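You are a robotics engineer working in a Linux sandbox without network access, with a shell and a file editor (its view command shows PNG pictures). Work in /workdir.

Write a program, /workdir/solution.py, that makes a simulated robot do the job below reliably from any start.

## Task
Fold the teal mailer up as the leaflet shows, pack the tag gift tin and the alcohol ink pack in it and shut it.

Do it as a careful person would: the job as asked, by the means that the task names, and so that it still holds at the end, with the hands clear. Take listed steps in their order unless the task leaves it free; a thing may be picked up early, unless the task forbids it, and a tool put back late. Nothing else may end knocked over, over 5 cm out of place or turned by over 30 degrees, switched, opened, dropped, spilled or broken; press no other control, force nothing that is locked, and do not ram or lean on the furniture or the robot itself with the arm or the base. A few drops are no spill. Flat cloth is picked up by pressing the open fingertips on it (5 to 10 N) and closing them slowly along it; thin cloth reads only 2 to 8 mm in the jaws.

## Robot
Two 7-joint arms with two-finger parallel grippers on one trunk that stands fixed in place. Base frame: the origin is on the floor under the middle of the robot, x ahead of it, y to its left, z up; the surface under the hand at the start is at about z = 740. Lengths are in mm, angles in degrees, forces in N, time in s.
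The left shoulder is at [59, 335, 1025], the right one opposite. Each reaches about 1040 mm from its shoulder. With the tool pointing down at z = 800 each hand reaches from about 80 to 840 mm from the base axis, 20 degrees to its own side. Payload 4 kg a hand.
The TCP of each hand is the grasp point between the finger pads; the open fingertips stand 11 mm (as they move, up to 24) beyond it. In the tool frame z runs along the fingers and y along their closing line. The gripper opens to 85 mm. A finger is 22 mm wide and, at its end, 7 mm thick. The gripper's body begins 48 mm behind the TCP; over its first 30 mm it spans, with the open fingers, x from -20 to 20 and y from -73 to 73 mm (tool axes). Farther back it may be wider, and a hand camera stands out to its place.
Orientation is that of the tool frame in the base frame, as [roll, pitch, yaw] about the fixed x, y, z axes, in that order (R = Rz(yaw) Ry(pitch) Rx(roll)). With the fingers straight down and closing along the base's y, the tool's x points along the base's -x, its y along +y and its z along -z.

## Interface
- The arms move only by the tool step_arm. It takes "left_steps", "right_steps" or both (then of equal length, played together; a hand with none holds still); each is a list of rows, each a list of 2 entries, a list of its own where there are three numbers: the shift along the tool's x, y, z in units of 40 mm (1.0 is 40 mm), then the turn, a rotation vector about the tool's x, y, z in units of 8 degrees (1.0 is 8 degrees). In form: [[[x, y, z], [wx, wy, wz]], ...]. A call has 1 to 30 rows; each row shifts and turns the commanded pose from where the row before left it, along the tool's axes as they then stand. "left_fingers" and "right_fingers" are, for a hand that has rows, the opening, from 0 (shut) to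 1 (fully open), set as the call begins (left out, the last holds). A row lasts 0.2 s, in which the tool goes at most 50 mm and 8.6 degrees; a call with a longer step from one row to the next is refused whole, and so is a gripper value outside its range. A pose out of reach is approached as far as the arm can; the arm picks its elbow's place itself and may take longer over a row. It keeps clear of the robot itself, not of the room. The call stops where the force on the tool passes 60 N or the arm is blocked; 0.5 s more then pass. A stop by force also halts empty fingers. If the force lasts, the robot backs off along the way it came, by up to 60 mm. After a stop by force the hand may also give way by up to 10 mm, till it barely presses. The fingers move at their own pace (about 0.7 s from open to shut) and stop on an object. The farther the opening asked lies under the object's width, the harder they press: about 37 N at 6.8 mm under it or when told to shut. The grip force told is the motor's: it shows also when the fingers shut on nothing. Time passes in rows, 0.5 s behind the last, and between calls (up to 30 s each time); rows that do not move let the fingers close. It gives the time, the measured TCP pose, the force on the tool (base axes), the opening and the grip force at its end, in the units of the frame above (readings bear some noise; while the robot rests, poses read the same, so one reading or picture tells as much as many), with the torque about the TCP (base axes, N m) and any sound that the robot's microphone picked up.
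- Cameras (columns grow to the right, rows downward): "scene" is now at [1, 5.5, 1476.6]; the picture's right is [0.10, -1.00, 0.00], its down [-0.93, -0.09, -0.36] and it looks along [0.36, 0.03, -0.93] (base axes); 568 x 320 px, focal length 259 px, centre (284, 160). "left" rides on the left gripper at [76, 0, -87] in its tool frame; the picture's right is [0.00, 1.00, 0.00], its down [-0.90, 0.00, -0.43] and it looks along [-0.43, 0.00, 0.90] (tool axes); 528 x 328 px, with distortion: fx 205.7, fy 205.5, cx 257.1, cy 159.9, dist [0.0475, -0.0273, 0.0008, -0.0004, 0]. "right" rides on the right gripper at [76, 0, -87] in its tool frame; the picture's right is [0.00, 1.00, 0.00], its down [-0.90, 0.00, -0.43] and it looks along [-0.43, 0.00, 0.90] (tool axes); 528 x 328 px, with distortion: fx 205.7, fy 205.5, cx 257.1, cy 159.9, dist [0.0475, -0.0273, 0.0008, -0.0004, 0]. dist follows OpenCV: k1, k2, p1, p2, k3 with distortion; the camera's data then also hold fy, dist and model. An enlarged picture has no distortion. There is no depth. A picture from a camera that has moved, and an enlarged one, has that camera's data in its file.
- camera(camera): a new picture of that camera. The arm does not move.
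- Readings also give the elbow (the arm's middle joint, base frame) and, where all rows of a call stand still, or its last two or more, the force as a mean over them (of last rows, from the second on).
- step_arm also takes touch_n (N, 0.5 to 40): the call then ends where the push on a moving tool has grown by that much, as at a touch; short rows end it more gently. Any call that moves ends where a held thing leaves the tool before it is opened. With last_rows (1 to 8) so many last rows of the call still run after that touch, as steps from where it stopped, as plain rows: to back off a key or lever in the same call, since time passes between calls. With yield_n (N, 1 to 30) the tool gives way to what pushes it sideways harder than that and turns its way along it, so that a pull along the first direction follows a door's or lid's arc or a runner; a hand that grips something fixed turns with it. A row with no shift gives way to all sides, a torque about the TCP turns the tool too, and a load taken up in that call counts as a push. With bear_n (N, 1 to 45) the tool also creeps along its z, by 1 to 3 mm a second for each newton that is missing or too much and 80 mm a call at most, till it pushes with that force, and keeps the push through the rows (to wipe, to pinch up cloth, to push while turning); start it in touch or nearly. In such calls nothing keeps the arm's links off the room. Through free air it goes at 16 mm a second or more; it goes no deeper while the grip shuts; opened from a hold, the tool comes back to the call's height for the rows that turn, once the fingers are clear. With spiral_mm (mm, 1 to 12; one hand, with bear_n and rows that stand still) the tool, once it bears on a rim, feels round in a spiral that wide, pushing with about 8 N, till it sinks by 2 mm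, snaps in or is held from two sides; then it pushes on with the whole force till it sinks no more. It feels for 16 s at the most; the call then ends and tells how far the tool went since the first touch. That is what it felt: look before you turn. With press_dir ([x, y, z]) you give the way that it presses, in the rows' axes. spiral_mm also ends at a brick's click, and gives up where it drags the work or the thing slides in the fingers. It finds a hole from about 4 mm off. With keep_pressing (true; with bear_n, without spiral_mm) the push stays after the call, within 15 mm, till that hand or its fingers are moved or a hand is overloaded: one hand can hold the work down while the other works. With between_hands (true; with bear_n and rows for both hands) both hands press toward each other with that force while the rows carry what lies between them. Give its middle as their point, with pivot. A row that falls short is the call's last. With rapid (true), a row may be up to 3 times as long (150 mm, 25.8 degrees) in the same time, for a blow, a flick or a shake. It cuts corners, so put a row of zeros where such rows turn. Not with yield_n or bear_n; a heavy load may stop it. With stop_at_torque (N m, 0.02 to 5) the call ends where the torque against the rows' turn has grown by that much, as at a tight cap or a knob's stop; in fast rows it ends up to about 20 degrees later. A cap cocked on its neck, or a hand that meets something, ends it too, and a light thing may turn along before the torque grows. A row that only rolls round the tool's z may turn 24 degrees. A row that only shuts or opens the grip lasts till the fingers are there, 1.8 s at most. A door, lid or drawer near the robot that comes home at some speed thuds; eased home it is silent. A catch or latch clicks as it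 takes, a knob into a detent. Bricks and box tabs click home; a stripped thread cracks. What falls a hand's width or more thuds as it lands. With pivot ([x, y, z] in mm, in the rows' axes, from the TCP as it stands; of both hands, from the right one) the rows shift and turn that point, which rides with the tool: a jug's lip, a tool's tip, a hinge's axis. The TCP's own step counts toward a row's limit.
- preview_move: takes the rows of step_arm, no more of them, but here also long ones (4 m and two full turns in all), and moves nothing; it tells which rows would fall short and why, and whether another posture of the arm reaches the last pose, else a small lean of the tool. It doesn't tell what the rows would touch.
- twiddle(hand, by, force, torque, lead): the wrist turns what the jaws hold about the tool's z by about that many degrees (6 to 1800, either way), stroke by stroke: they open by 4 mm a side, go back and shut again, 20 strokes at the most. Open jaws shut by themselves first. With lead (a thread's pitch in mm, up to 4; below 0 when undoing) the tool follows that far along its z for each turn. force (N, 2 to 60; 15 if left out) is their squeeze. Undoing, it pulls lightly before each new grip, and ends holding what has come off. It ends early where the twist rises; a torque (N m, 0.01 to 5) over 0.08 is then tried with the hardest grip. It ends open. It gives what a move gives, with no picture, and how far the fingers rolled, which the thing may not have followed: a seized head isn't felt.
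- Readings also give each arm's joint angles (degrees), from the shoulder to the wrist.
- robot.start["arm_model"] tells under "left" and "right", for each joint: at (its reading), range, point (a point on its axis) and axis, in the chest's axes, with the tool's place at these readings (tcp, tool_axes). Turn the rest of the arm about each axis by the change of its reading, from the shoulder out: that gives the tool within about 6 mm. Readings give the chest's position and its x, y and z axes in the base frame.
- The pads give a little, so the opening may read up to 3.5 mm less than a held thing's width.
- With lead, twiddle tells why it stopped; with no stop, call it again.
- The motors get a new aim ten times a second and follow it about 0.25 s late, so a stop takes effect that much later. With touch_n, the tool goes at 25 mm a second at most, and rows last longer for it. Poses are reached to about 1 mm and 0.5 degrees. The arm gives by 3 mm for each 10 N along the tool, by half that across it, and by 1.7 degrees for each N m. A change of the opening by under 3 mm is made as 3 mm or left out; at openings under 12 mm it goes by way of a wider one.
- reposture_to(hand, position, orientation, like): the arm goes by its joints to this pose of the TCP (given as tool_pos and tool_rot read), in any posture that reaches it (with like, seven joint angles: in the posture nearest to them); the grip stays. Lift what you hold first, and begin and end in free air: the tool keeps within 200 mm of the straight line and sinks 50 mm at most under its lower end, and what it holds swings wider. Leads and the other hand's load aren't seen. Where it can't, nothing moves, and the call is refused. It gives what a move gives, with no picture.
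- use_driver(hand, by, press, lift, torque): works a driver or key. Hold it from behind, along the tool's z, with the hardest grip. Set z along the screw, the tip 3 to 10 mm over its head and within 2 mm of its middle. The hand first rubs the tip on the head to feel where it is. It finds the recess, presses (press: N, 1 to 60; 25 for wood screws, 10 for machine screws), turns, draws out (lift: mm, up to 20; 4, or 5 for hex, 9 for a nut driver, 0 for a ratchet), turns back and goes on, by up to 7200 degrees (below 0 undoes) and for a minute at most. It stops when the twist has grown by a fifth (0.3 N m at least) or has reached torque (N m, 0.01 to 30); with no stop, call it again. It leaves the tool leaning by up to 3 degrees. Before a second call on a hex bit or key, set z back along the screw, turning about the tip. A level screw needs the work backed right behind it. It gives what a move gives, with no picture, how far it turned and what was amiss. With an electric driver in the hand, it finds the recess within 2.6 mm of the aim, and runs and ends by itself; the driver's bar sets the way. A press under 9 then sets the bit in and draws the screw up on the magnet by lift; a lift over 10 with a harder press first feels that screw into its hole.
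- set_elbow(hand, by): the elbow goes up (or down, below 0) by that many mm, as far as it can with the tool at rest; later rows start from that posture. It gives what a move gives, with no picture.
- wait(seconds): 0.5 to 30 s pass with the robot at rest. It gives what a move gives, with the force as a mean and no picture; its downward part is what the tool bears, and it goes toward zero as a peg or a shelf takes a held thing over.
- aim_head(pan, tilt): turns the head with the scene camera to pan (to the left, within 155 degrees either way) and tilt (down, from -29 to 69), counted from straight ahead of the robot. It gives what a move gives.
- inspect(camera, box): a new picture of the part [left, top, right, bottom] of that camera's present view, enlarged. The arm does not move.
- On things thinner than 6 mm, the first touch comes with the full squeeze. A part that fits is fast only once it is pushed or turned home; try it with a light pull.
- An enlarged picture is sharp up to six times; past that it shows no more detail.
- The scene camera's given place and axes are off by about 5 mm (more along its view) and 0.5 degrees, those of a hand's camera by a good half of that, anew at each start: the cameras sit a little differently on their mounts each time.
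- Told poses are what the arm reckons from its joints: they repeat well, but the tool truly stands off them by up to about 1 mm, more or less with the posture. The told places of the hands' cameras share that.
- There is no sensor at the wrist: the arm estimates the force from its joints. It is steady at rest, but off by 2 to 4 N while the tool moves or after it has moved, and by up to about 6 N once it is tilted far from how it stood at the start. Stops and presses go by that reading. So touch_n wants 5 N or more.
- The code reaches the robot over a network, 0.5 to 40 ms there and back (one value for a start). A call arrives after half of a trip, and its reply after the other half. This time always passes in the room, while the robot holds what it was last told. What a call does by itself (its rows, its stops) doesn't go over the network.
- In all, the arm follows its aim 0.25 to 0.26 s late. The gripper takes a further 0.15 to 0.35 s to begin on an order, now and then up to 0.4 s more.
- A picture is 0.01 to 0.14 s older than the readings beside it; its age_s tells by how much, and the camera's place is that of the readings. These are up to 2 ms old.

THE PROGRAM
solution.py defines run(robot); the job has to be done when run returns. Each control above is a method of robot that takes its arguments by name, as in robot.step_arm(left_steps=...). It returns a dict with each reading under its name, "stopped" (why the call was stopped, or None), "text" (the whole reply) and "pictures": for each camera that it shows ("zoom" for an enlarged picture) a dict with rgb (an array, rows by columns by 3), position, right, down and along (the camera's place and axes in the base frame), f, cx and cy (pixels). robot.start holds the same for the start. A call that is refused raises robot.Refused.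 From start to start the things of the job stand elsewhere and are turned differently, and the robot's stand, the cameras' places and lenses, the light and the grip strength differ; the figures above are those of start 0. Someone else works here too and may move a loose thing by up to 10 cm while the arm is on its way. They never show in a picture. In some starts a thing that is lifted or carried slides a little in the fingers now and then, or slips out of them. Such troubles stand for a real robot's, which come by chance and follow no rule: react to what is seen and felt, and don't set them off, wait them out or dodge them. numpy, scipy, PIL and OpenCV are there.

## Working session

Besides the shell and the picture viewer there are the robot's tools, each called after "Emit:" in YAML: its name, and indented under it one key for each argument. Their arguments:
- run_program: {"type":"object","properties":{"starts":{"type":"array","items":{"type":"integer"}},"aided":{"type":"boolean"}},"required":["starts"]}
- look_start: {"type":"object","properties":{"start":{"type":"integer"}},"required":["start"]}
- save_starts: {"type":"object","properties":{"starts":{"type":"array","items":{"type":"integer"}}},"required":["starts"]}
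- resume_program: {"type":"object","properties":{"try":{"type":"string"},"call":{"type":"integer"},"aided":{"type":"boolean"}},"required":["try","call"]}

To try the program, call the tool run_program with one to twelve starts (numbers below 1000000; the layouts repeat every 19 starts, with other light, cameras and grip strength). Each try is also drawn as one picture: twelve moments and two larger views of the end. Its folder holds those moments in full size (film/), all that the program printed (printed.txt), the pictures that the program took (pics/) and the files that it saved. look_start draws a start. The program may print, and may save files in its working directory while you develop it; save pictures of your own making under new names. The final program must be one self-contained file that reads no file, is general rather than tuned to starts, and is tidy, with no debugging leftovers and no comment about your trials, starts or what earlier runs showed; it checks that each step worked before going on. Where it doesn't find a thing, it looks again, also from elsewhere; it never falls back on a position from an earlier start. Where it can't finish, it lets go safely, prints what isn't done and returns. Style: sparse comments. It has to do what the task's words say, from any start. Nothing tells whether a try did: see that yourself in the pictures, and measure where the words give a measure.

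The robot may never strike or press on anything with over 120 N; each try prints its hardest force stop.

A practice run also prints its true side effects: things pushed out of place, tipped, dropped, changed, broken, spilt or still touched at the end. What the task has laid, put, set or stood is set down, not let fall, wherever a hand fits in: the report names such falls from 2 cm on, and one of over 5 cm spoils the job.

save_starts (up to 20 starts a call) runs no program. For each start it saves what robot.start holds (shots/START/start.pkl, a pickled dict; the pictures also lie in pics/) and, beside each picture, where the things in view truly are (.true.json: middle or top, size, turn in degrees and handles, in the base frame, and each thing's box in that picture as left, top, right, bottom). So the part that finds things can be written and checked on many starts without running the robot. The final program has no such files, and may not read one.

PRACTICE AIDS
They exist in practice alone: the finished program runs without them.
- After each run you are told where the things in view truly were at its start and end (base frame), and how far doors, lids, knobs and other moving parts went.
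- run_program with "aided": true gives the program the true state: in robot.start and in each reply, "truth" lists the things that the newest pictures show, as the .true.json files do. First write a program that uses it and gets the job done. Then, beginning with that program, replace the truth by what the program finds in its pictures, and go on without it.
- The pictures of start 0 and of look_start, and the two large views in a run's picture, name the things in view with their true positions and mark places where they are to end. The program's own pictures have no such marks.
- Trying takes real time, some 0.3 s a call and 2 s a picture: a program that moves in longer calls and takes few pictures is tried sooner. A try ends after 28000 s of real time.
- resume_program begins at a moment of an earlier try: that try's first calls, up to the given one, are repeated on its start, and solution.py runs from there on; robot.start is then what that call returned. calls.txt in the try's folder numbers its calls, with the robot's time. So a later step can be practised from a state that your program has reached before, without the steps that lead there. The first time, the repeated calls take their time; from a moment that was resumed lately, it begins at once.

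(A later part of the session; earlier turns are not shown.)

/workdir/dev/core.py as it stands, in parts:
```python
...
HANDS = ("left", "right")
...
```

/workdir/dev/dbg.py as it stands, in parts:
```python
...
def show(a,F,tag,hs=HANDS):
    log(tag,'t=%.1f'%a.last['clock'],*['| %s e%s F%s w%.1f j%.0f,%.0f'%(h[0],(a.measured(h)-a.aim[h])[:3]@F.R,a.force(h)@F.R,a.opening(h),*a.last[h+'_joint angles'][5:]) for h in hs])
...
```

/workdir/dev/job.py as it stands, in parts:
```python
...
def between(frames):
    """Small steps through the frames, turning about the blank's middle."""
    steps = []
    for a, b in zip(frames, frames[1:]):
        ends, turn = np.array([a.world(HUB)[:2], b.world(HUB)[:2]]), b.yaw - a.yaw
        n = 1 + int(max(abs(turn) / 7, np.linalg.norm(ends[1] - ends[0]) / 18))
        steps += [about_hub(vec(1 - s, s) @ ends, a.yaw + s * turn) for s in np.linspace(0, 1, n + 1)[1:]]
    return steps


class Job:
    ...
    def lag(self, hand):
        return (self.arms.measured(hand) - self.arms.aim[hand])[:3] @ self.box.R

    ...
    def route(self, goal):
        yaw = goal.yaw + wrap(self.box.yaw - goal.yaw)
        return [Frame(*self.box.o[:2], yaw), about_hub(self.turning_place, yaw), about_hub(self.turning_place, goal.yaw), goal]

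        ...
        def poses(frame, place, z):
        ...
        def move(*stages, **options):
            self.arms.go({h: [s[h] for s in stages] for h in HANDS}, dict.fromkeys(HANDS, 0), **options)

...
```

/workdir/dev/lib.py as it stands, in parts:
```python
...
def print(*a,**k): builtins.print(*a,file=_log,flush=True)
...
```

```bash
cd /workdir; cat dev/dbg.py dev/mk dev/lg dev/head.py dev/sh.py; cat dev/v.py
```

```text
import builtins, pickle, sys, json
np.set_printoptions(precision=1, suppress=True, linewidth=200)
_log=open('log.txt','w'); NCALL=[0]; EL={}; SEEN={}
def log(*a): builtins.print(*a,file=_log,flush=True)
def trace(r):
    NCALL[0]+=1
    for h in HANDS:
        if abs(r[h+'_elbow'][1])>520 and abs(r[h+'_elbow'][1]-EL.get(h,0))>15: log('  ELBOW t=%.1f'%r['clock'],h,np.array(r[h+'_elbow'])); EL[h]=r[h+'_elbow'][1]
    for l in r['text'].split('\n'):
        if not any(l.startswith(k) for k in ('clock','left_','right_','left joints','right joints','chest','head','truth','stops so far')): log('  TEXT t=%.1f'%r['clock'],l[:200])
def truth(r): return {t['name']:t for t in r.get('truth',[])} if not isinstance(r.get('truth'),dict) else {t['name']:t for t in r['truth']['things']}
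def short(n): return ''.join(w[0] for w in n.split()[2:]).upper() if n not in('teal mailer lid',) else 'LID'
def tframe(t): m=t['teal mailer']; return Frame(m['centre'][0],m['centre'][1],m['yaw'])
def joints(a,h): log('   J',h,np.array(a.last[h+'_joint angles']).round().astype(int),'el',np.array(a.last[h+'_elbow']).round().astype(int))
def show(a,F,tag,hs=HANDS):
    log(tag,'t=%.1f'%a.last['clock'],*['| %s e%s F%s w%.1f j%.0f,%.0f'%(h[0],(a.measured(h)-a.aim[h])[:3]@F.R,a.force(h)@F.R,a.opening(h),*a.last[h+'_joint angles'][5:]) for h in hs])
def angles(a,F,tag,cams=('right',),hs=()):
    t={}
    if 'truth' not in a.last: return show(a,F,tag,hs)
    for c in cams: t.update(truth(a.robot.camera(camera=c)))
    s=' '.join(('%s=%.0f' if abs(x['now'])>5 else '%s=%.1f')%(short(n),x['now']) for n,x in sorted(t.items()) if 'now' in x and abs(x['now']-SEEN.get(n,0))>1.5)
    SEEN.update({n:x['now'] for n,x in t.items() if 'now' in x and abs(x['now']-SEEN.get(n,0))>1.5})
    if 'teal mailer' in t:
        m=t['teal mailer']; s+=' M%s y%d t%d'%(F.local(m['centre']),m['yaw'],m['tilt'])
    log(' >>',tag,'t=%.1f'%a.last['clock'],s,*['| %s e%s F%s'%(h[0],(a.measured(h)-a.aim[h])[:3]@F.R,a.force(h)@F.R) for h in hs]); return {short(n):x['now'] for n,x in t.items() if 'now' in x}
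from scipy.spatial import cKDTree
def _box(x0,x1,y0,y1,z0,z1,s=4):
    g=[np.linspace(a,b,max(2,int(abs(b-a)/s)+1)) for a,b in((x0,x1),(y0,y1),(z0,z1))]
    P=np.stack(np.meshgrid(*g,indexing='ij'),-1); m=np.zeros(P.shape[:3],bool)
    m[[0,-1]]=1;m[:,[0,-1]]=1;m[:,:,[0,-1]]=1; return P[m]
def cyl(r,z0,z1):
    a,z=np.meshgrid(np.linspace(0,6.28,50),np.arange(z0,z1,5)); return np.stack([r*np.cos(a),r*np.sin(a),z],-1).reshape(-1,3)
def _hand(w=0):
    f=w/85; tip=24.2-13.2*f**2.5; o=w/2; P=[]
    for s in (1,-1):
        P+=[_box(-11,11,s*o,s*(o+7),tip-6,tip),_box(-11,11,s*o,s*(o+12),tip-37,tip-6)]
        for z in np.arange(-85,tip-29,4):
            y=np.interp(z,[-85,-65,-50,-25,-15,-5],[42,62,55,38,25,12])*(1-f)+f*np.interp(z,[-85,-65,-48,-35,-20],[42,66,74,70,55])
            x=13 if z>-30 else 19.5
            P.append(_box(-x,x,s*(0 if z<-48 else o*(z+48)/(tip+19)),s*y,z,z+.1))
    P+=[cyl(38,-140,-85),cyl(46,-300,-140),_box(65,98,-14,14,-115,-83),_box(37,70,-10,10,-120,-105),_box(37,78,-50,50,-170,-138)]
    return np.vstack(P)
_HC={}
def watch(a,paths,grip):
    n=max(map(len,paths.values())); best=(1e9,0)
    for i in sorted({*range(0,n,2),n-1}):
        P=[]
        for h in HANDS:
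            w=int(round(grip.get(h,a.opening(h))/17))*17
            if w not in _HC: _HC[w]=_hand(w)[::3]
            q=paths[h][i] if h in paths else a.aim[h]; P.append(_HC[w]@tool_axes(*q[3:]).T+q[:3])
        if np.linalg.norm(P[0].mean(0)-P[1].mean(0))<330: best=min(best,(cKDTree(P[0]).query(P[1],distance_upper_bound=25)[0].min(),i))
    if best[0]<20: log('  NEAR t=%.1f hands %.0f mm at row %d/%d'%(a.last['clock'],*best,n))
def keep(tag,r):
    pickle.dump(dict(pics=r['pictures'],truth=truth(r),**{k:r[k] for k in r if k.endswith(('_pos','_rot','_width'))}),open('d_%s.pkl'%tag,'wb'))

TR={}; NV=[0]
NAMES={'front':'front wall','back':'back wall','lid':'lid','tuck':'tuck flap'}
for _h in HANDS: NAMES.update({_h+' '+a:_h+' '+b for a,b in (('front ear','front ear'),('back ear','back ear'),('wing','lid wing'),('wall','outer wall'),('top','wall top'),('inner','inner wall'))})
def note(r): TR.update(truth(r))
def compare(j,views,share,known):
    v=j.mailer.values; s=''; NV[0]+=1
    pickle.dump(dict(pics=[{**w.picture,'rgb':cv2.imencode('.png',w.picture['rgb'])[1]} for w in views],mounts=[w.mount.copy() for w in views],known=known,values=dict(v),truth=dict(TR)),open('v_%02d.pkl'%NV[0],'wb'))
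    if 'teal mailer' in TR:
        m=TR['teal mailer']; s+=' err %.0f %.0f %.1f'%(v['x']-m['centre'][0],v['y']-m['centre'][1],wrap(v['yaw']-m['yaw']))
    for n in NAMES:
        t=TR.get('teal mailer '+NAMES[n],{}).get('now'); k=short('a b '+NAMES[n]) if n!='lid' else 'LID'
        if abs(v[n]-SEEN.get('v'+n,0))>4 or (t is not None and abs(t-v[n])>4 and abs(t-v[n]-SEEN.get('e'+n,0))>2):
            s+=' %s=%.0f'%(k,v[n])+('' if t is None else '/%.0f'%t); SEEN['v'+n]=v[n]; SEEN['e'+n]=0 if t is None else t-v[n]
    log('  V%d t=%.0f q%.2f (%.0f %.0f %.1f)'%(NV[0],j.arms.last['clock'],share,v['x'],v['y'],v['yaw'])+s); TR.clear()
def compare_item(it):
    t=TR.get(it.name); log('  item',it.name,it.frame.o[:2],'%.0f'%it.values['yaw'],'' if t is None else 'err %s %.0f'%(it.frame.o[:2]-t['centre'][:2],wrap(it.values['yaw']-t['yaw'],180))); TR.clear()
def begin(j,name):
    log('==',name,'t=%.1f'%j.arms.last['clock'])
    if j.box is None: return
    F=lambda f:[*map(float,f.o[:2]),float(f.yaw)]
    pickle.dump(dict(t=j.arms.last['clock'],aim=j.arms.aim,mounts=j.mounts,values=j.mailer.values,box=F(j.box),over=j.overview.picture,table=j.table,first=F(j.first_place),work=F(j.work_place),turning=j.turning_place),open('s_%s.pkl'%name.replace(' ','_'),'wb'))
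def pick_steps(j,steps):
    names=[n for n,_ in steps]; f=lambda k:[i for i,n in enumerate(names) if k in n][0]
    if STATE:
        import base64,zlib
        d=pickle.loads(zlib.decompress(base64.b64decode(STATE))); j.arms.aim=d['aim']; j.mounts=d['mounts']; j.mailer.values=d['values']; j.box=Frame(*d['box'])
        j.overview=View({**d['over'],'rgb':np.zeros((320,568,3),'u1')},j.mounts['scene']); j.table=d['table']; j.first_place=Frame(*d['first']); j.work_place=Frame(*d['work']); j.turning_place=d['turning']
    return steps[f(FIRST):f(LAST)+1]
#!/usr/bin/env python3
"""mk [last]  |  mk RUN first [last]  |  mk final"""
import sys,glob,pickle,zlib,base64,re
a=sys.argv[1:]; R=lambda n:open('/workdir/dev/%s.py'%n).read()
if a==['final']:
    s=R('head')+R('core')+R('see')+R('job'); s=''.join(l for l in s.splitlines(True) if not l.rstrip().endswith('#D'))
else:
    state,first,last='','finding','shutting'
    if a and a[0][0].isdigit():
        d=sorted(glob.glob('/workdir/runs/%s*'%a[0]))[0]; first=a[1]; last=a[2] if len(a)>2 else last
        st=pickle.load(open([f for f in glob.glob(d+'/s_*.pkl') if first.replace(' ','_') in f.split('/')[-1]][0],'rb')); st['over'].pop('rgb')
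        state=base64.b64encode(zlib.compress(pickle.dumps(st))).decode()
        c=[l.split() for l in open(d+'/calls.txt') if l[0].isdigit()]
        print(d.split('/')[-1],'t',st['t'],'call',[x for x in c if abs(float(x[1])-st['t'])<0.07 and x[3] not in('camera','inspect')][-1:])
    elif a: last=a[0]
    s=R('core')+R('see')+R('dbg')+R('job')+'\nSTATE,FIRST,LAST=%r,%r,%r\n'%(state,first,last)
open('/workdir/solution.py','w').write(s); compile(s,'solution.py','exec')
#!/bin/bash
# lg [run] [grep pattern]
n=$1; [ -z "$n" -o "$n" = "-" ] && n=$(ls /workdir/runs | sort -V | tail -1 | cut -d_ -f1)
for d in /workdir/runs/$n*; do echo "#### $(basename $d)"; grep -E "${2:-.}" $d/log.txt | cut -c1-230 | sed 's/  */ /g; s/\[ /[/g; s/ \]/]/g'; tail -8 $d/printed.txt; done
"""Folds the teal mailer, packs the alcohol ink pack and the tag gift tin in it and shuts it."""
import sys,glob
sys.path.insert(0,'/workdir/dev')
from vis import sheet
run=sys.argv[1]; pat=sys.argv[2] if len(sys.argv)>2 else '*'
d=sorted(glob.glob('/workdir/runs/%s*'%('' if run=='-' else run)),key=lambda x:int(x.split('/')[-1].split('_')[0]))[-1]
f=sorted(sum([glob.glob(d+'/pics/'+p+'.png') for p in pat.split(',')],[]))
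f=[x for x in f if not x.split('/')[-1].startswith('000_')]
if len(sys.argv)>5: f=eval('f[%s]'%sys.argv[5])
print(d,len(f))
sheet(f,'/workdir/view/a.png',int(sys.argv[3]) if len(sys.argv)>3 else 3,float(sys.argv[4]) if len(sys.argv)>4 else 1)
import sys,os,json,pickle,glob,time
exec(open('/workdir/dev/core.py').read()+open('/workdir/dev/see.py').read())
np.set_printoptions(precision=2,suppress=True,linewidth=200)
def loadpic(p):
    d=json.load(open(p[:-4]+'.json')); d={k:(np.array(v) if isinstance(v,list) else v) for k,v in d.items()}
    d['rgb']=cv2.imread(p)[:,:,::-1].copy(); return d
def true(i):
    t={}
    for c in ('scene','left','right'):
        d=json.load(open('/workdir/shots/%d/pics/000_%s.true.json'%(i,c))); d=d if isinstance(d,list) else d['things']
        t.update({x['name']:x for x in d})
    return t
def overlay(shape,v,k=2,reach=3):
    im=cv2.resize(v.picture['rgb'][:,:,::-1],None,fx=k,fy=k,interpolation=cv2.INTER_CUBIC)
    for o in shape.outlines(v): cv2.polylines(im,[np.round(((v.project(o)+.5)*k-.5)*8).astype('i4')],True,(0,0,255),1,cv2.LINE_AA,3)
    for p in shape.edges(v,reach)[2]: cv2.circle(im,tuple(np.round(((p+.5)*k-.5)*8).astype(int)),10,(0,255,255),-1,cv2.LINE_AA,3)
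    return im
def grid(ims,cols,out='/workdir/view/a.png',scale=1):
    h=max(i.shape[0] for i in ims); w=max(i.shape[1] for i in ims); o=[]
    for i in ims: c=np.zeros((h,w,3),'u1'); c[:i.shape[0],:i.shape[1]]=i; o.append(c)
    while len(o)%cols: o.append(o[0]*0)
    im=np.vstack([np.hstack(o[i:i+cols]) for i in range(0,len(o),cols)])
    cv2.imwrite(out,cv2.resize(im,None,fx=scale,fy=scale,interpolation=cv2.INTER_AREA))
def classes(v):
    im=np.zeros(v.size+(3,),'u1'); im[v.wood]=(60,140,200); im[v.teal]=(160,160,0); return im
```

```bash
cd /workdir; sed -n 292,380p dev/job.py
```

```text
    def route(self, goal):
        yaw = goal.yaw + wrap(self.box.yaw - goal.yaw)
        return [Frame(*self.box.o[:2], yaw), about_hub(self.turning_place, yaw), about_hub(self.turning_place, goal.yaw), goal]

    def shove(self, route, seat, start, cam, flip=0):
        """Cages the blank between two fingertips that slide on the table, and takes it along the route."""
        def poses(frame, place, z):
            frame, poses = Frame(*frame.o[:2], frame.yaw + flip), {}
            for hand, s in SIDE.items():
                p = vec(s * place[0], place[1] * cos(flip), z[hand])
                home = vec(59, -335 * s, TABLE) - frame.world(p * (1, 1, 0))
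                far = np.linalg.norm(home)
                lean = (home / far * np.clip((far - 690) / 5.5, 0, 26) - s * 8 * abs(cos(frame.yaw)) * Y) @ frame.R
                heel = abs(tool_axes(azimuth(hand, cam), *lean[:2])[2, :2]) @ (11, 7)
                poses[hand] = frame.pose(p + heel * Z, azimuth(hand, cam), lean[:2])
            return poses

        def move(*stages, **options):
            self.arms.go({h: [s[h] for s in stages] for h in HANDS}, dict.fromkeys(HANDS, 0), **options)

        move(poses(route[0], start, dict.fromkeys(HANDS, 90)))
        joints(self.arms, 'left'); joints(self.arms, 'right')  #D
        self.locate(HANDS)
        if np.linalg.norm(self.box.world(HUB) - route[0].world(HUB)) > 8 or abs(wrap(self.box.yaw - route[0].yaw)) > 3:
            return
        route = [Frame(*self.box.o[:2], route[0].yaw + wrap(self.box.yaw - route[0].yaw)), *route[1:]]
        move(poses(route[0], start, dict.fromkeys(HANDS, 6)))
        z = dict.fromkeys(HANDS, -2)
        move(poses(route[0], start, z), speed=4)
        z = {h: z[h] + self.lag(h)[2] - 0.7 for h in HANDS}
        show(self.arms, self.box, 'touch')  #D
        move(poses(route[0], seat, z), speed=8)
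        move(*(poses(frame, seat, z) for frame in between(route)), speed=20)
        show(self.arms, self.box, 'shoved'); joints(self.arms, 'left'); joints(self.arms, 'right')  #D
        move(*(poses(route[-1], start, dict.fromkeys(HANDS, z)) for z in (8, 100)))
        self.mailer.values.update(x=route[-1].o[0], y=route[-1].o[1], yaw=route[-1].yaw)

    def is_at(self, goal):
        return np.linalg.norm(self.box.o - goal.o) < 15 and abs(wrap(self.box.yaw - goal.yaw)) < 4

    def turn(self):
        """Lays the blank square before the robot, the lid away from it."""
        for _ in range(5):
            self.stand_by(0, -180)
            self.locate()
            if self.is_at(self.first_place):
                self.mailer.values["yaw"] = wrap(self.box.yaw)
                self.box = self.mailer.frame
                return
            route = self.route(self.first_place)
            askew = route[0].yaw - self.first_place.yaw
            flip = -180 * np.sign(askew) * (abs(askew) > 93)
            if flip:
                route[2:] = [about_hub(self.turning_place, self.first_place.yaw + 86 * np.sign(askew))]
            self.shove(route, (120.5, 129.5), (150, 139), -180, flip)
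        raise Stuck("the blank does not come into place")

    def advance(self):
        """Pushes the blank away from the table's edge, now that the lid stands out of the leaflet's way."""
        for _ in range(3):
            self.stand_by()
            self.locate()
            if self.is_at(self.work_place) or self.box.o[0] > self.work_place.o[0]:
                return
            self.shove([self.box, self.work_place], (149.5, -69), (163, -83), -90)
        raise Stuck("the blank does not come into place")

    # Folding

    def fold_back(self):
        self.stand_by()
        self.hold("left", (27, 20), -90, (-15, 0), (-1, -2, 20))
        self.go("right", self.box.pose((150, 200, 100), -109))
        self.pry("right", "back", 5, vec(97, 56.5, HALF), Y, 164.7, -109, 7, 40, 8, 1)

        def lift(a, length=160):
            lean = np.interp(a, [10, 40, 75, 115], [0, 28, 28, 5]), np.interp(a, [60, 120], [0, 8])
            return self.at_edge(vec(101, 56.5, HALF), Y, length, a, -90, lean, np.interp(a, [6, 12, 80, 110], [14, 15, 15, 30]))

        def bend(a):
            u, length, lean = (np.interp(a, (108, 122, 132), k) for k in ((101, 55, 40), (130, 100, 62), (8, 24, 14)))
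            return self.at_edge(vec(u, 56.5, HALF), Y, length, a, -90, (9, lean))

        self.go("right", [lift(20, 190), lift(6, 175), lift(6)], speed=15)
        self.go("right", [lift(a) for a in np.linspace(6, 30, 6)[1:]], speed=25)
        if self.angle("right", "back", 0, 45) < 18:
            raise Stuck("the back wall slipped off the finger")
        self.go("right", [lift(a) for a in (*np.linspace(30, 74, 6)[1:], *np.linspace(74, 22, 6))], speed=25)
```

```bash
cd /workdir; ls runs | tail; dev/lg 061 | cut -c1-200 | head -120
```

```text
055_start10
056_start10
057_start10
058_start10
059_start10
060_start21
060_start32
061_start13
061_start14
061_start6
#### 061_start13
== finding the blank t=0.0
 V1 t=10 q0.96 (522 114 -57.6) err -1 0 0.4
 mounts [-0. -1.3 13.7 -0. 0.4 -0.4] [-2.8 -0.8 7.8 -0.2 0. -0.2] [4.6 1.1 -2.5 0.3 -0. -0.1]
 table 304.0 772.0 [-552. 720.] places [492. 0.] [420. 0. 740.] [470. 0. 740.]
== clearing the table t=10.1
 V2 t=13 q0.97 (522 114 -57.6) err -1 0 0.4
 room for alcohol ink pack 41.574425
 room for tag gift tin 26.58511
== turning the blank t=13.1
 V3 t=15 q0.97 (522 114 -57.6) err -1 0 0.4
 J left [-22 43 -35 90 23 55 39] el [319 443 1337]
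 J right [22 62 -23 44 19 60 86] el [408 -198 1221]
 V4 t=19 q0.93 (524 114 -57.6) err 1 0 0.4
touch t=21.0 | l e[0.4 -0.8 1.5] F[0.1 -1.1 4.9] w0.0 j43,36 | r e[0.3 -0. 0.8] F[-0.3 0.1 1.8] w0.0 j50,85
shoved t=26.2 | l e[1.7 0. 3.9] F[-0.2 1.8 6.4] w0.0 j50,40 | r e[1.7 1.5 4.5] F[0.6 4. 6.4] w0.0 j44,57
 J left [4 54 -33 87 35 50 40] el [397 310 1276]
 J right [16 50 -12 87 13 44 57] el [368 -248 1299]
 V5 t=32 q0.12 (437 1 -87.2) err -33 -5 -9.2 LID=-5
 V6 t=32 q0.95 (469 8 -78.1) err -1 2 -0.1
 J left [-4 46 -35 83 27 59 42] el [359 360 1319]
 J right [13 52 -16 63 12 66 74] el [383 -263 1286]
 V7 t=35 q0.93 (471 6 -78.0) err 1 0 -0.0
touch t=37.0 | l e[0.6 -0.9 1.8] F[0.3 -0.4 5.4] w0.0 j48,39 | r e[-0. -0.2 1.8] F[-0.3 -1.5 3.8] w0.0 j56,73
shoved t=40.0 | l e[1.1 0.8 3.4] F[-0.7 1.6 7.4] w0.0 j50,40 | r e[-0.2 1.1 3.5] F[-0.9 2.5 6.1] w0.0 j44,58
 J left [5 54 -32 87 34 50 40] el [396 307 1277]
 J right [17 49 -11 88 12 44 58] el [365 -243 1301]
 V8 t=45 q0.94 (440 -2 -85.6) err -1 1 0.4 LID=-1
 J left [-2 47 -37 83 30 60 45] el [365 347 1315]
 J right [12 45 -13 76 10 60 68] el [352 -272 1322]
 V9 t=48 q0.92 (442 -3 -85.6) err 1 -0 0.4 RFE=4
touch t=50.2 | l e[0.5 -0.8 2.] F[0.5 -0.6 4.2] w0.0 j50,42 | r e[0.1 -0. 1.7] F[-0.3 0.7 3.3] w0.0 j48,66
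shoved t=52.6 | l e[1.3 0. 0.4] F[-1. 2.3 2.6] w0.0 j49,40 | r e[0.2 -1. 1.] F[-1. 1.6 0.2] w0.0 j44,58
 J left [5 54 -32 87 35 49 40] el [397 306 1275]
 J right [17 49 -10 88 11 44 58] el [366 -241 1300]
 V10 t=56 q0.95 (420 1 -89.4) err -0 2 -0.4
== end t=56.5
#### 061_start14
== finding the blank t=0.0
 J right [-43 38 -86 98 38 82 131] el [239 -510 1360]
 reposture 3.8 s
 J right [-4 13 -16 99 4 68 167] el [155 -342 1434]
 V1 t=12 q0.97 (500 -70 -169.2) err -1 1 -0.2
 mounts [-1.1 -0.3 -3.8 0.2 0.1 0.1] [-3.9 2.8 3.2 0.1 -0.1 0.1] [1.2 -0.4 -1.4 -0. -0.2 0.]
 table 256.0 744.0 [-604. 720.] places [450. 0.] [420. 0. 740.] [470. 0. 740.]
== clearing the table t=12.1
 V2 t=15 q0.97 (500 -70 -169.2) err -1 1 -0.2
 room for alcohol ink pack 39.419716
 room for tag gift tin 0.0
 item tag gift tin [494.3 271.8] 147 err [-1.7 1.8] -1
 grip 57.2 17.7
 spot [500. 340. 740.] 0.0 -32.96728170125709
 grip 57.2 17.9
down 1 t=25.9 | l e[-0.8 -0.1 0.4] F[0.2 2. 0.2] w57.2 j32,0
down -2 t=27.0 | l e[-0.7 -0.2 1.8] F[0.7 1.8 3.9] w57.2 j32,0
== turning the blank t=33.8
 V3 t=35 q0.96 (500 -70 -169.2) err -1 1 -0.2
 J left [26 63 -32 50 28 48 119] el [399 174 1220]
 J right [13 20 5 126 -17 35 16] el [201 -303 1420]
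 V4 t=39 q0.86 (500 -72 -169.5) err -1 -1 -0.5
touch t=41.7 | l e[-0.2 -0. 0.7] F[-0.9 1.1 1.3] w0.0 j38,118 | r e[0.4 -0.5 1.3] F[1.3 1.1 4.6] w0.0 j16,27
shoved t=48.3 | l e[2.9 -0.7 4.7] F[4.4 1.1 10.1] w0.0 j45,59 | r e[1.6 -2.5 3.8] F[4.5 -0.2 8.4] w0.0 j44,62
 J left [17 49 -10 87 10 45 59] el [365 241 1300]
 J right [20 49 -6 88 7 44 62] el [360 -229 1302]
 V5 t=52 q0.05 (421 7 -91.8) err -30 -28 22.2
 V6 t=52 q0.94 (451 35 -114.0) err -0 0 -0.0
 J left [11 52 -16 63 11 66 88] el [385 271 1286]
 J right [16 36 -4 95 -1 49 47] el [296 -267 1367]
 V7 t=55 q0.92 (451 34 -114.0) err 0 -1 -0.0
touch t=57.7 | l e[-0.1 -0. 1.4] F[0.1 2.3 4.] w0.0 j55,88 | r e[-0.2 -0.1 1.4] F[-0.2 -1. 3.7] w0.0 j36,48
shoved t=61.8 | l e[2.3 -1.7 3.8] F[2.5 -3.2 9.3] w0.0 j44,62 | r e[-0.2 -1.1 1.1] F[2.5 -1.5 3.9] w0.0 j44,60
 J left [20 49 -6 88 6 44 62] el [360 229 1302]
 J right [19 49 -7 88 8 44 60] el [363 -232 1300]
 V8 t=67 q0.95 (431 22 -97.6) err 1 0 0.4
 J left [13 44 -9 78 6 58 75] el [345 270 1329]
 J right [15 40 -8 87 5 53 58] el [321 -264 1348]
 V9 t=70 q0.93 (431 21 -97.5) err 1 -1 0.5
touch t=71.8 | l e[0.3 0.3 1.8] F[1.7 0.7 3.8] w0.0 j47,74 | r e[-0.6 -0.4 1.8] F[1.2 -2.2 4.7] w0.0 j42,57
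shoved t=75.2 | l e[0.9 -1.5 0.8] F[1.5 -1.1 4.7] w0.0 j44,63 | r e[-0.1 -1. 0.6] F[0.3 -2.1 3.5] w0.0 j44,60
 J left [20 49 -4 88 5 44 63] el [360 224 1301]
 J right [18 49 -8 88 9 44 60] el [365 -236 1299]
 V10 t=79 q0.97 (415 7 -91.6) err 0 0 0.4
== end t=79.0
#### 061_start6
== finding the blank t=0.0
 V1 t=8 q0.96 (455 27 -206.5) err 0 -1 -0.5
 mounts [3.9 -3.6 3.4 -0.1 -0.3 -0.2] [0.2 -2.1 -3.7 0. -0.3 0.1] [1.4 1.4 -1.1 0.1 -0. -0.1]
 table 204.0 688.0 [-608. 720.] places [408. 0.] [376. 0. 740.] [470. 0. 740.]
== clearing the table t=8.1
 V2 t=11 q0.97 (455 27 -206.5) err 0 -1 -0.5
 room for alcohol ink pack 0.0
 item alcohol ink pack [437.3 -323.4] 21 err [0.3 -2.4] -1
 grip 53.9 26.3
 spot [440. -340. 740.] -360.0 -338.8798339012909
 grip 53.9 26.1
down 1 t=22.4 | r e[-0.1 -0.5 0.4] F[0.6 -0.6 0.9] w53.9 j25,1
down -2 t=23.5 | r e[-0.3 -0.6 2.5] F[0.8 -0.3 6.2] w53.9 j25,1
 room for tag gift tin 4.625
 item tag gift tin [332.6 318.5] 174 err [0.6 1.5] -1
 grip 56.7 30.2
 spot [332. 336. 740.] 0.0 -5.543425120696838
 grip 56.7 30.1
down 1 t=41.7 | l e[0.1 0.2 0.1] F[0.9 -0.3 -2.6] w56.7 j10,7
down -2 t=42.8 | l e[-0.8 -0.3 2.6] F[1.9 0.2 3.5] w56.7 j10,8
== turning the blank t=49.6
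 V3 t=51 q0.97 (455 26 -206.5) err 0 -2 -0.5
 J left [52 25 -9 116 0 33 -33] el [175 193 1406]
 J right [-4 40 -31 94 16 49 123] el [326 -357 1350]
 V4 t=54 q0.91 (457 27 -206.6) err 2 -1 -0.6
touch t=56.7 | l e[-0. 0.1 1.5] F[1.3 -1.6 1.6] w0.0 j17,-33 | r e[0.8 -0.6 1.5] F[-0.2 0.9 4.] w0.0 j37,120
shoved t=60.5 | l e[0.4 -0. 2.9] F[4.5 -1.2 5.4] w0.0 j23,-51 | r e[0.9 -0. 3.] F[-0. 4.2 8.1] w0.0 j42,136
 J left [57 40 0 111 -11 23 -51] el [211 106 1347]
 J right [8 53 -32 89 28 42 136] el [393 -293 1279]
 V5 t=68 q0.96 (430 62 -186.9) err 1 -1 0.1
 J left [64 27 8 112 -13 35 -41] el [147 159 1399]
 J right [-2 49 -42 82 28 57 130] el [376 -346 1303]
 V6 t=71 q0.85 (432 62 -187.2) err 3 -1 -0.2
touch t=73.3 | l e[0.4 -0.1 1.4] F[1.8 -1.9 1.1] w0.0 j20,-36 | r e[-0.5 -0.3 1.3] F[1.4 0.5 4.3] w0.0 j47,127
shoved t=75.8 | l e[1.1 -0.5 2.7] F[1.5 -2.1 3.6] w0.0 j24,-42 | r e[0.5 1. 2.9] F[1.1 3.1 8.5] w0.0 j46,130
 J left [61 40 6 111 -20 24 -42] el [198 97 1347]
```

```bash
cd /workdir; grep -n "def " dev/job_old.py; sed -n 1,110p dev/job_old.py
```

```text
9:def azimuth(hand, cam):
14:def lowest(cam, lean):
19:def leading(cam, way, opening=0):
26:    def __init__(self, robot):
30:    def go(self, hand, poses, grip=None, **options):
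33:    def shifted(self, hand, by):
36:    def force(self, hand):
39:    def lag(self, hand):
42:    def rise(self, hand, z):
46:    def park(self, **cams):
61:    def stand_by(self, left=-90, right=-90):
64:    def hold(self, hand, place, cam, lean, force=(0, 0, 20), height=110):
77:    def let_go(self, hand, height=110):
81:    def at_edge(self, hinge, out, length, angle, cam, lean=(0, 0), over=0):
88:    def pry(self, hand, hinge, out, length, cam, push, top, rows, sag=0):
93:        def at(angle, depth, dz=0):
110:    def locate(self, cams=('left', 'right', 'scene')):
117:    def shove(self, goal, seat, start, cam, flip=1):
121:        def poses(frame, place, z):
124:        def move(*stages, **options):
144:    def turn(self, goal):
148:    def advance(self, goal):
153:    def fold_front(self):
175:    def fold_back(self):
200:        def C(a):
212:    def fold_ears(self, hand):
219:            def at(a, off=0):
242:    def fold_side(self, hand):
271:        def fold(a, gap=0):
281:    def roll(self, hand):
285:        def ridge(a, off):
289:        def sweep(a, r=54):
311:    def preload(self, hand, e):
314:    def pick(self, hand, name, depth, cam):
325:    def pack(self):
345:    def wings(self):
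349:        def at(hand, psi, lam, rake, off=0):
378:    def crease(self):
388:    def tuck(self, d=14):
416:    def press(self, hand, p, cam, lean, force, height):
421:    def collect(self):


CARD = 2.7
HALF = CARD / 2
SIDE = {"left": -1, "right": 1}
OTHER = {"left": "right", "right": "left"}


def azimuth(hand, cam):
    """cam is given for the right hand; the left hand gets its mirror image."""
    return cam if hand == "right" else -180 - cam


def lowest(cam, lean):
    R = tool_axes(cam, *lean)
    return vec(-11 * np.clip(30 * R[2, 0], -1, 1), -7 * np.clip(30 * R[2, 1], -1, 1), TIP)


def leading(cam, way, opening=0):
    """The fingertips' edge that leads when the hand moves the given way."""
    x, y, _ = np.round(way @ tool_axes(cam, 0, 0))
    return vec(11 * x, (7 + opening / 2) * y, tip_length(opening))


class Job:
    def __init__(self, robot):
        self.robot, self.arms = robot, Arms(robot)
        self.box = None

    def go(self, hand, poses, grip=None, **options):
        return self.arms.go({hand: poses}, None if grip is None else {hand: grip}, **options)

    def shifted(self, hand, by):
        return self.arms.aim[hand] + np.r_[self.box.R @ by, 0, 0, 0]

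    def force(self, hand):
        return self.arms.force(hand) @ self.box.R

    def lag(self, hand):
        return (self.arms.measured(hand) - self.arms.aim[hand])[:3] @ self.box.R

    def rise(self, hand, z):
        if self.arms.aim[hand][2] < TABLE + TIP + z:
            self.go(hand, self.shifted(hand, Z * (TABLE + TIP + z - self.arms.aim[hand][2])))

    def park(self, **cams):
        """Takes hands out to their own sides and turns them there."""
        ways, goals = {}, {}
        for hand, cam in cams.items():
            now = self.arms.aim[hand] = self.arms.measured(hand)
            goal = goals[hand] = vec(410, -SIDE[hand] * 270, TABLE + 220, cam - 90, 0, 0)
            ways[hand] = [np.r_[now[:2], max(now[2], TABLE + 150), now[3:]], np.r_[goal[:3], now[3:]]]
            if self.arms.last[hand + "_joint angles"][5] > 0:
                ways[hand][1][4:] = 0
        self.arms.go(ways, dict.fromkeys(cams, 0), speed=45)
        for hand in cams:
            if self.arms.tangled(hand):
                self.arms.reposture(hand, goals[hand])
        self.arms.go(goals)

    def stand_by(self, left=-90, right=-90):
        self.park(left=left, right=right)

    def hold(self, hand, place, cam, lean, force=(0, 0, 20), height=110):
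        """Pins the card to the table with the shut fingers."""
        p, point = vec(*place, CARD), lowest(cam, lean)
        up = -tool_axes(0, *lean)[:, 2]
        self.go(hand, [self.box.pose(p + h * up, cam, lean, point) for h in (height, 8)], 0)
        tare = self.force(hand)
        self.go(hand, self.box.pose(p - 4 * Z, cam, lean, point), speed=5)
        for _ in range(3):
            miss = self.force(hand) - tare - force
            if np.abs(miss).max() > 2.5:
                self.go(hand, self.shifted(hand, np.clip(miss / (2.6, 2.6, 3.5), -4, 4)), speed=4)
        show(self.arms, self.box, 'hold', [hand])

    def let_go(self, hand, height=110):
        up = -tool_axes(*self.arms.aim[hand][3:])[:, 2]
        self.go(hand, [self.arms.aim[hand] + np.r_[h * up, 0, 0, 0] for h in (14, height)])

    def at_edge(self, hinge, out, length, angle, cam, lean=(0, 0), over=0):
        """The pose that meets a flap's edge at that angle, the fingertips reaching past it by over."""
        along, inner = out * cos(angle) + Z * sin(angle), Z * cos(angle) - out * sin(angle)
        down = tool_axes(cam, *lean)[:, 2]
        p = hinge + length * along - HALF * inner + over * (down if down @ inner < 0 else -along)
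        return self.box.pose(p, cam, lean, leading(cam, -out))

    def pry(self, hand, hinge, out, length, cam, push, top, rows, sag=0):
        """Lifts a flat flap by the friction of the fingertips against its edge."""
        normal = tool_axes(cam, 0, 0)[:, 0]
        normal *= np.sign(normal @ out)

        def at(angle, depth, dz=0):
            shift = self.box.R @ (-depth * spin(np.cross(out, Z), angle) @ normal + dz * Z)
            return self.at_edge(hinge, out, length, angle, cam) + np.r_[shift, 0, 0, 0]

        self.go(hand, [at(0, -5, 50), at(0, -5, 5)], 0)
        tare = self.force(hand)
        self.go(hand, at(0, -5, -2), speed=3)
        dz = self.arms.measured(hand)[2] - at(0, 0)[2]
        self.go(hand, at(0, 3, dz - 0.6), speed=3)
        felt = (self.force(hand) - tare) @ normal
        depth = 3 + np.clip((push - felt) / 1.8, -2, 7)
        log('  pry felt %.1f lag %.1f depth %.1f' % (felt, self.lag(hand) @ normal, depth))
        arc = [at(a, depth + sag * min(a / 25, 1), dz) for a in np.linspace(0, top, rows + 1)]
        self.go(hand, [at(0, depth, dz - 0.6), *arc], speed=40)
        angles(self.arms, self.box, 'pried', [hand], [hand])
        self.go(hand, at(top, -14), speed=12)

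    def locate(self, cams=('left', 'right', 'scene')):
```

```bash
cd /workdir; cat dev/kin.py; ls runs/061_start13 runs/061_start13/film; sed -n 1,60p runs/061_start13/calls.txt
```

```text
import numpy as np, pickle
from scipy.spatial.transform import Rotation as Rot
class Arm:
    def __init__(s,start,h):
        m=start['arm_model'][h]; s.h=h; s.at=np.array(m['at']); s.rng=np.array(m['range'])
        s.C=np.eye(4); s.C[:3,3]=start['chest position']
        s.p=np.array(m['point']); s.a=np.array(m['axis']); s.a/=np.linalg.norm(s.a,axis=1)[:,None]
        s.T0=np.eye(4); s.T0[:3,:3]=Rot.from_matrix(np.array(m['tool_axes']).T).as_matrix(); s.T0[:3,3]=m['tcp']
        s.K=[np.array([[0,-a[2],a[1]],[a[2],0,-a[0]],[-a[1],a[0],0]]) for a in s.a]
    def fk(s,q):
        M=s.C.copy(); P=[];Ax=[]
        for i,d in enumerate(np.radians(q-s.at)):
            P.append(M[:3,:3]@s.p[i]+M[:3,3]); Ax.append(M[:3,:3]@s.a[i])
            E=np.eye(4); K=s.K[i]; E[:3,:3]=np.eye(3)+np.sin(d)*K+(1-np.cos(d))*K@K; E[:3,3]=s.p[i]-E[:3,:3]@s.p[i]; M=M@E
        return M@s.T0,np.array(P),np.array(Ax)
    def ik(s,G,q,n=40,pull=0.15):
        q=np.array(q,float); lo,hi=s.rng.T; mid=(lo+hi)/2; half=(hi-lo)/2
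        for it in range(n):
            M,P,Ax=s.fk(q)
            e=np.r_[G[:3,3]-M[:3,3],300*Rot.from_matrix(G[:3,:3]@M[:3,:3].T).as_rotvec()]
            J=np.vstack([np.cross(Ax,M[:3,3]-P).T,300*Ax.T])
            Ji=J.T@np.linalg.inv(J@J.T+100*np.eye(6))
            x=(q-mid)/half; g=-np.sign(x)*np.maximum(abs(x)-0.8,0)*2
            el=np.r_[np.cross(Ax[:3],P[3]-P[:3])[:,2],0,0,0,0]/400*pull
            k=min(1,60/max(np.linalg.norm(e),1e-9))
            dq=Ji@e*k+(np.eye(7)-Ji@J)@(g+el)*(0.5 if it<n-5 else 0)
            q=np.clip(q+np.degrees(dq),lo,hi)
        M,P,_=s.fk(q)
        return q,np.linalg.norm(G[:3,3]-M[:3,3])+5*np.degrees(Rot.from_matrix(G[:3,:3]@M[:3,:3].T).magnitude()),P
runs/061_start13:
calls.txt
film
film.png
log.txt
pics
printed.txt
s_clearing_the_table.pkl
s_end.pkl
s_turning_the_blank.pkl
solution.py
v_01.pkl
v_02.pkl
v_03.pkl
v_04.pkl
v_05.pkl
v_06.pkl
v_07.pkl
v_08.pkl
v_09.pkl
v_10.pkl

runs/061_start13/film:
00_0s.png
01_6s.png
02_10s.png
03_13s.png
04_19s.png
05_26s.png
06_31s.png
07_32s.png
08_37s.png
09_49s.png
10_56s.png
11_57s.png
1 1.1 s aim_head
2 4.8 s step_arm
3 6.2 s step_arm
4 6.2 s camera
5 6.3 s camera
6 7.2 s step_arm
7 10.1 s step_arm
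8 10.1 s camera
9 10.2 s camera
10 10.2 s camera
11 10.6 s inspect
12 12.4 s step_arm
13 13.1 s step_arm
14 13.1 s inspect
15 13.1 s camera
16 13.1 s camera
17 13.4 s camera
18 13.4 s camera
19 14.4 s step_arm
20 15.1 s step_arm
21 15.1 s inspect
22 15.1 s camera
23 15.1 s camera
24 18.7 s step_arm
25 18.7 s camera
26 18.7 s camera
27 20.1 s step_arm
28 21.0 s step_arm
29 22.5 s step_arm
30 26.2 s step_arm
31 27.5 s step_arm
32 30.0 s step_arm
33 31.5 s step_arm
34 31.5 s inspect
35 31.5 s camera
36 31.5 s camera
37 31.8 s camera
38 32.0 s inspect
39 32.0 s camera
40 32.0 s camera
41 34.7 s step_arm
42 34.7 s camera
43 34.8 s camera
44 36.0 s step_arm
45 37.0 s step_arm
46 38.3 s step_arm
47 40.0 s step_arm
48 41.3 s step_arm
49 43.8 s step_arm
50 45.2 s step_arm
51 45.2 s inspect
52 45.2 s camera
53 45.3 s camera
54 47.8 s step_arm
55 47.8 s camera
56 47.8 s camera
57 49.2 s step_arm
58 50.2 s step_arm
59 51.5 s step_arm
60 52.6 s step_arm
```

```bash
cd /workdir; sed -n 110,152p dev/job_old.py; python3 -c "
import cv2,glob,numpy as np
f=sorted(glob.glob('runs/061_start13/film/*.png'))
ims=[cv2.imread(x) for x in f[4:8]]
print(ims[0].shape)
cv2.imwrite('view/a.png',np.vstack([np.hstack(ims[:2]),np.hstack(ims[2:])]))"
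```

```text
    def locate(self, cams=('left', 'right', 'scene')):
        for c in cams:
            t = truth(self.robot.camera(camera=c))
            if 'teal mailer' in t:
                self.box = tframe(t)
                return

    def shove(self, goal, seat, start, cam, flip=1):
        """Cages the blank between two fingertips that slide on the table, and takes it to the goal."""
        box = self.box

        def poses(frame, place, z):
            return {h: frame.pose((flip * SIDE[h] * place[0], place[1], z[h]), azimuth(h, cam) + 90 * (1 - flip)) for h in HANDS}

        def move(*stages, **options):
            self.arms.go({h: [s[h] for s in stages] for h in HANDS}, {h: 0 for h in HANDS}, **options)

        move(*(poses(box, start, dict.fromkeys(HANDS, z)) for z in (90, 6)))
        z = dict.fromkeys(HANDS, -2)
        move(poses(box, start, z), speed=4)
        z = {h: z[h] + self.lag(h)[2] - 0.7 for h in HANDS}
        show(self.arms, box, 'touch')
        move(poses(box, seat, z), speed=8)
        turn, hub = wrap(goal.yaw - box.yaw), vec(0, 67, 0)
        frames = []
        for s in np.linspace(0, 1, 3 + int(abs(turn) / 8))[1:]:
            yaw = box.yaw + s * turn
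            frames.append(Frame(*((1 - s) * box.world(hub) + s * goal.world(hub) - spin(Z, yaw) @ hub)[:2], yaw))
        move(*(poses(f, seat, z) for f in frames), speed=18)
        show(self.arms, box, 'shoved')
        move(*(poses(frames[-1], start, dict.fromkeys(HANDS, z)) for z in (8, 100)))
        self.locate()
        log('slide from', box.o, box.yaw, 'goal', goal.o, goal.yaw, 'got', self.box.o, self.box.yaw)

    def turn(self, goal):
        self.stand_by(0, -180)
        self.shove(goal, (120.5, 129.5), (150, 139), -180)

    def advance(self, goal):
        self.stand_by()
        self.locate()
        self.shove(goal, (149.5, -69), (163, -83), -90)

(400, 640, 3)
```

View /workdir/view/a.png

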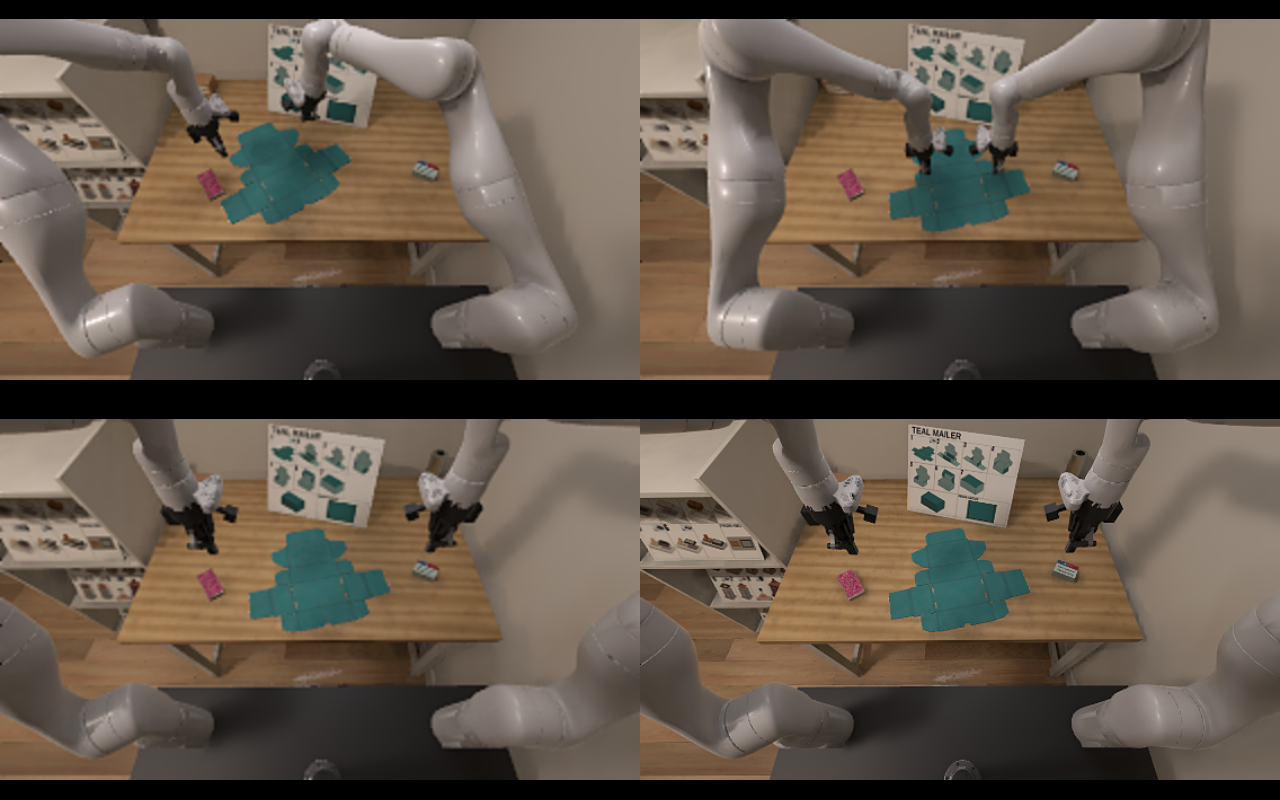

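```bash
cd /workdir; python3 - <<'E'
import re
s=open('dev/job.py').read()
s=s.replace("z = {h: z[h] + self.lag(h)[2] - 0.7 for h in HANDS}","z = {h: z[h] + self.lag(h)[2] - 2.8 for h in HANDS}")
s=s.replace("""        move(poses(route[0], seat, z), speed=8)
""","""        move(poses(route[0], start, z))
        move(poses(route[0], seat, z), speed=8)
        show(self.arms, self.box, 'seated')  #D
""")
s=s.replace("n = 1 + int(max(abs(turn) / 7, np.linalg.norm(ends[1] - ends[0]) / 18))","n = 1 + int(max(abs(turn) / 4, np.linalg.norm(ends[1] - ends[0]) / 10))")
open('dev/job.py','w').write(s)
E
dev/mk turning
```

```text
(no output)
```

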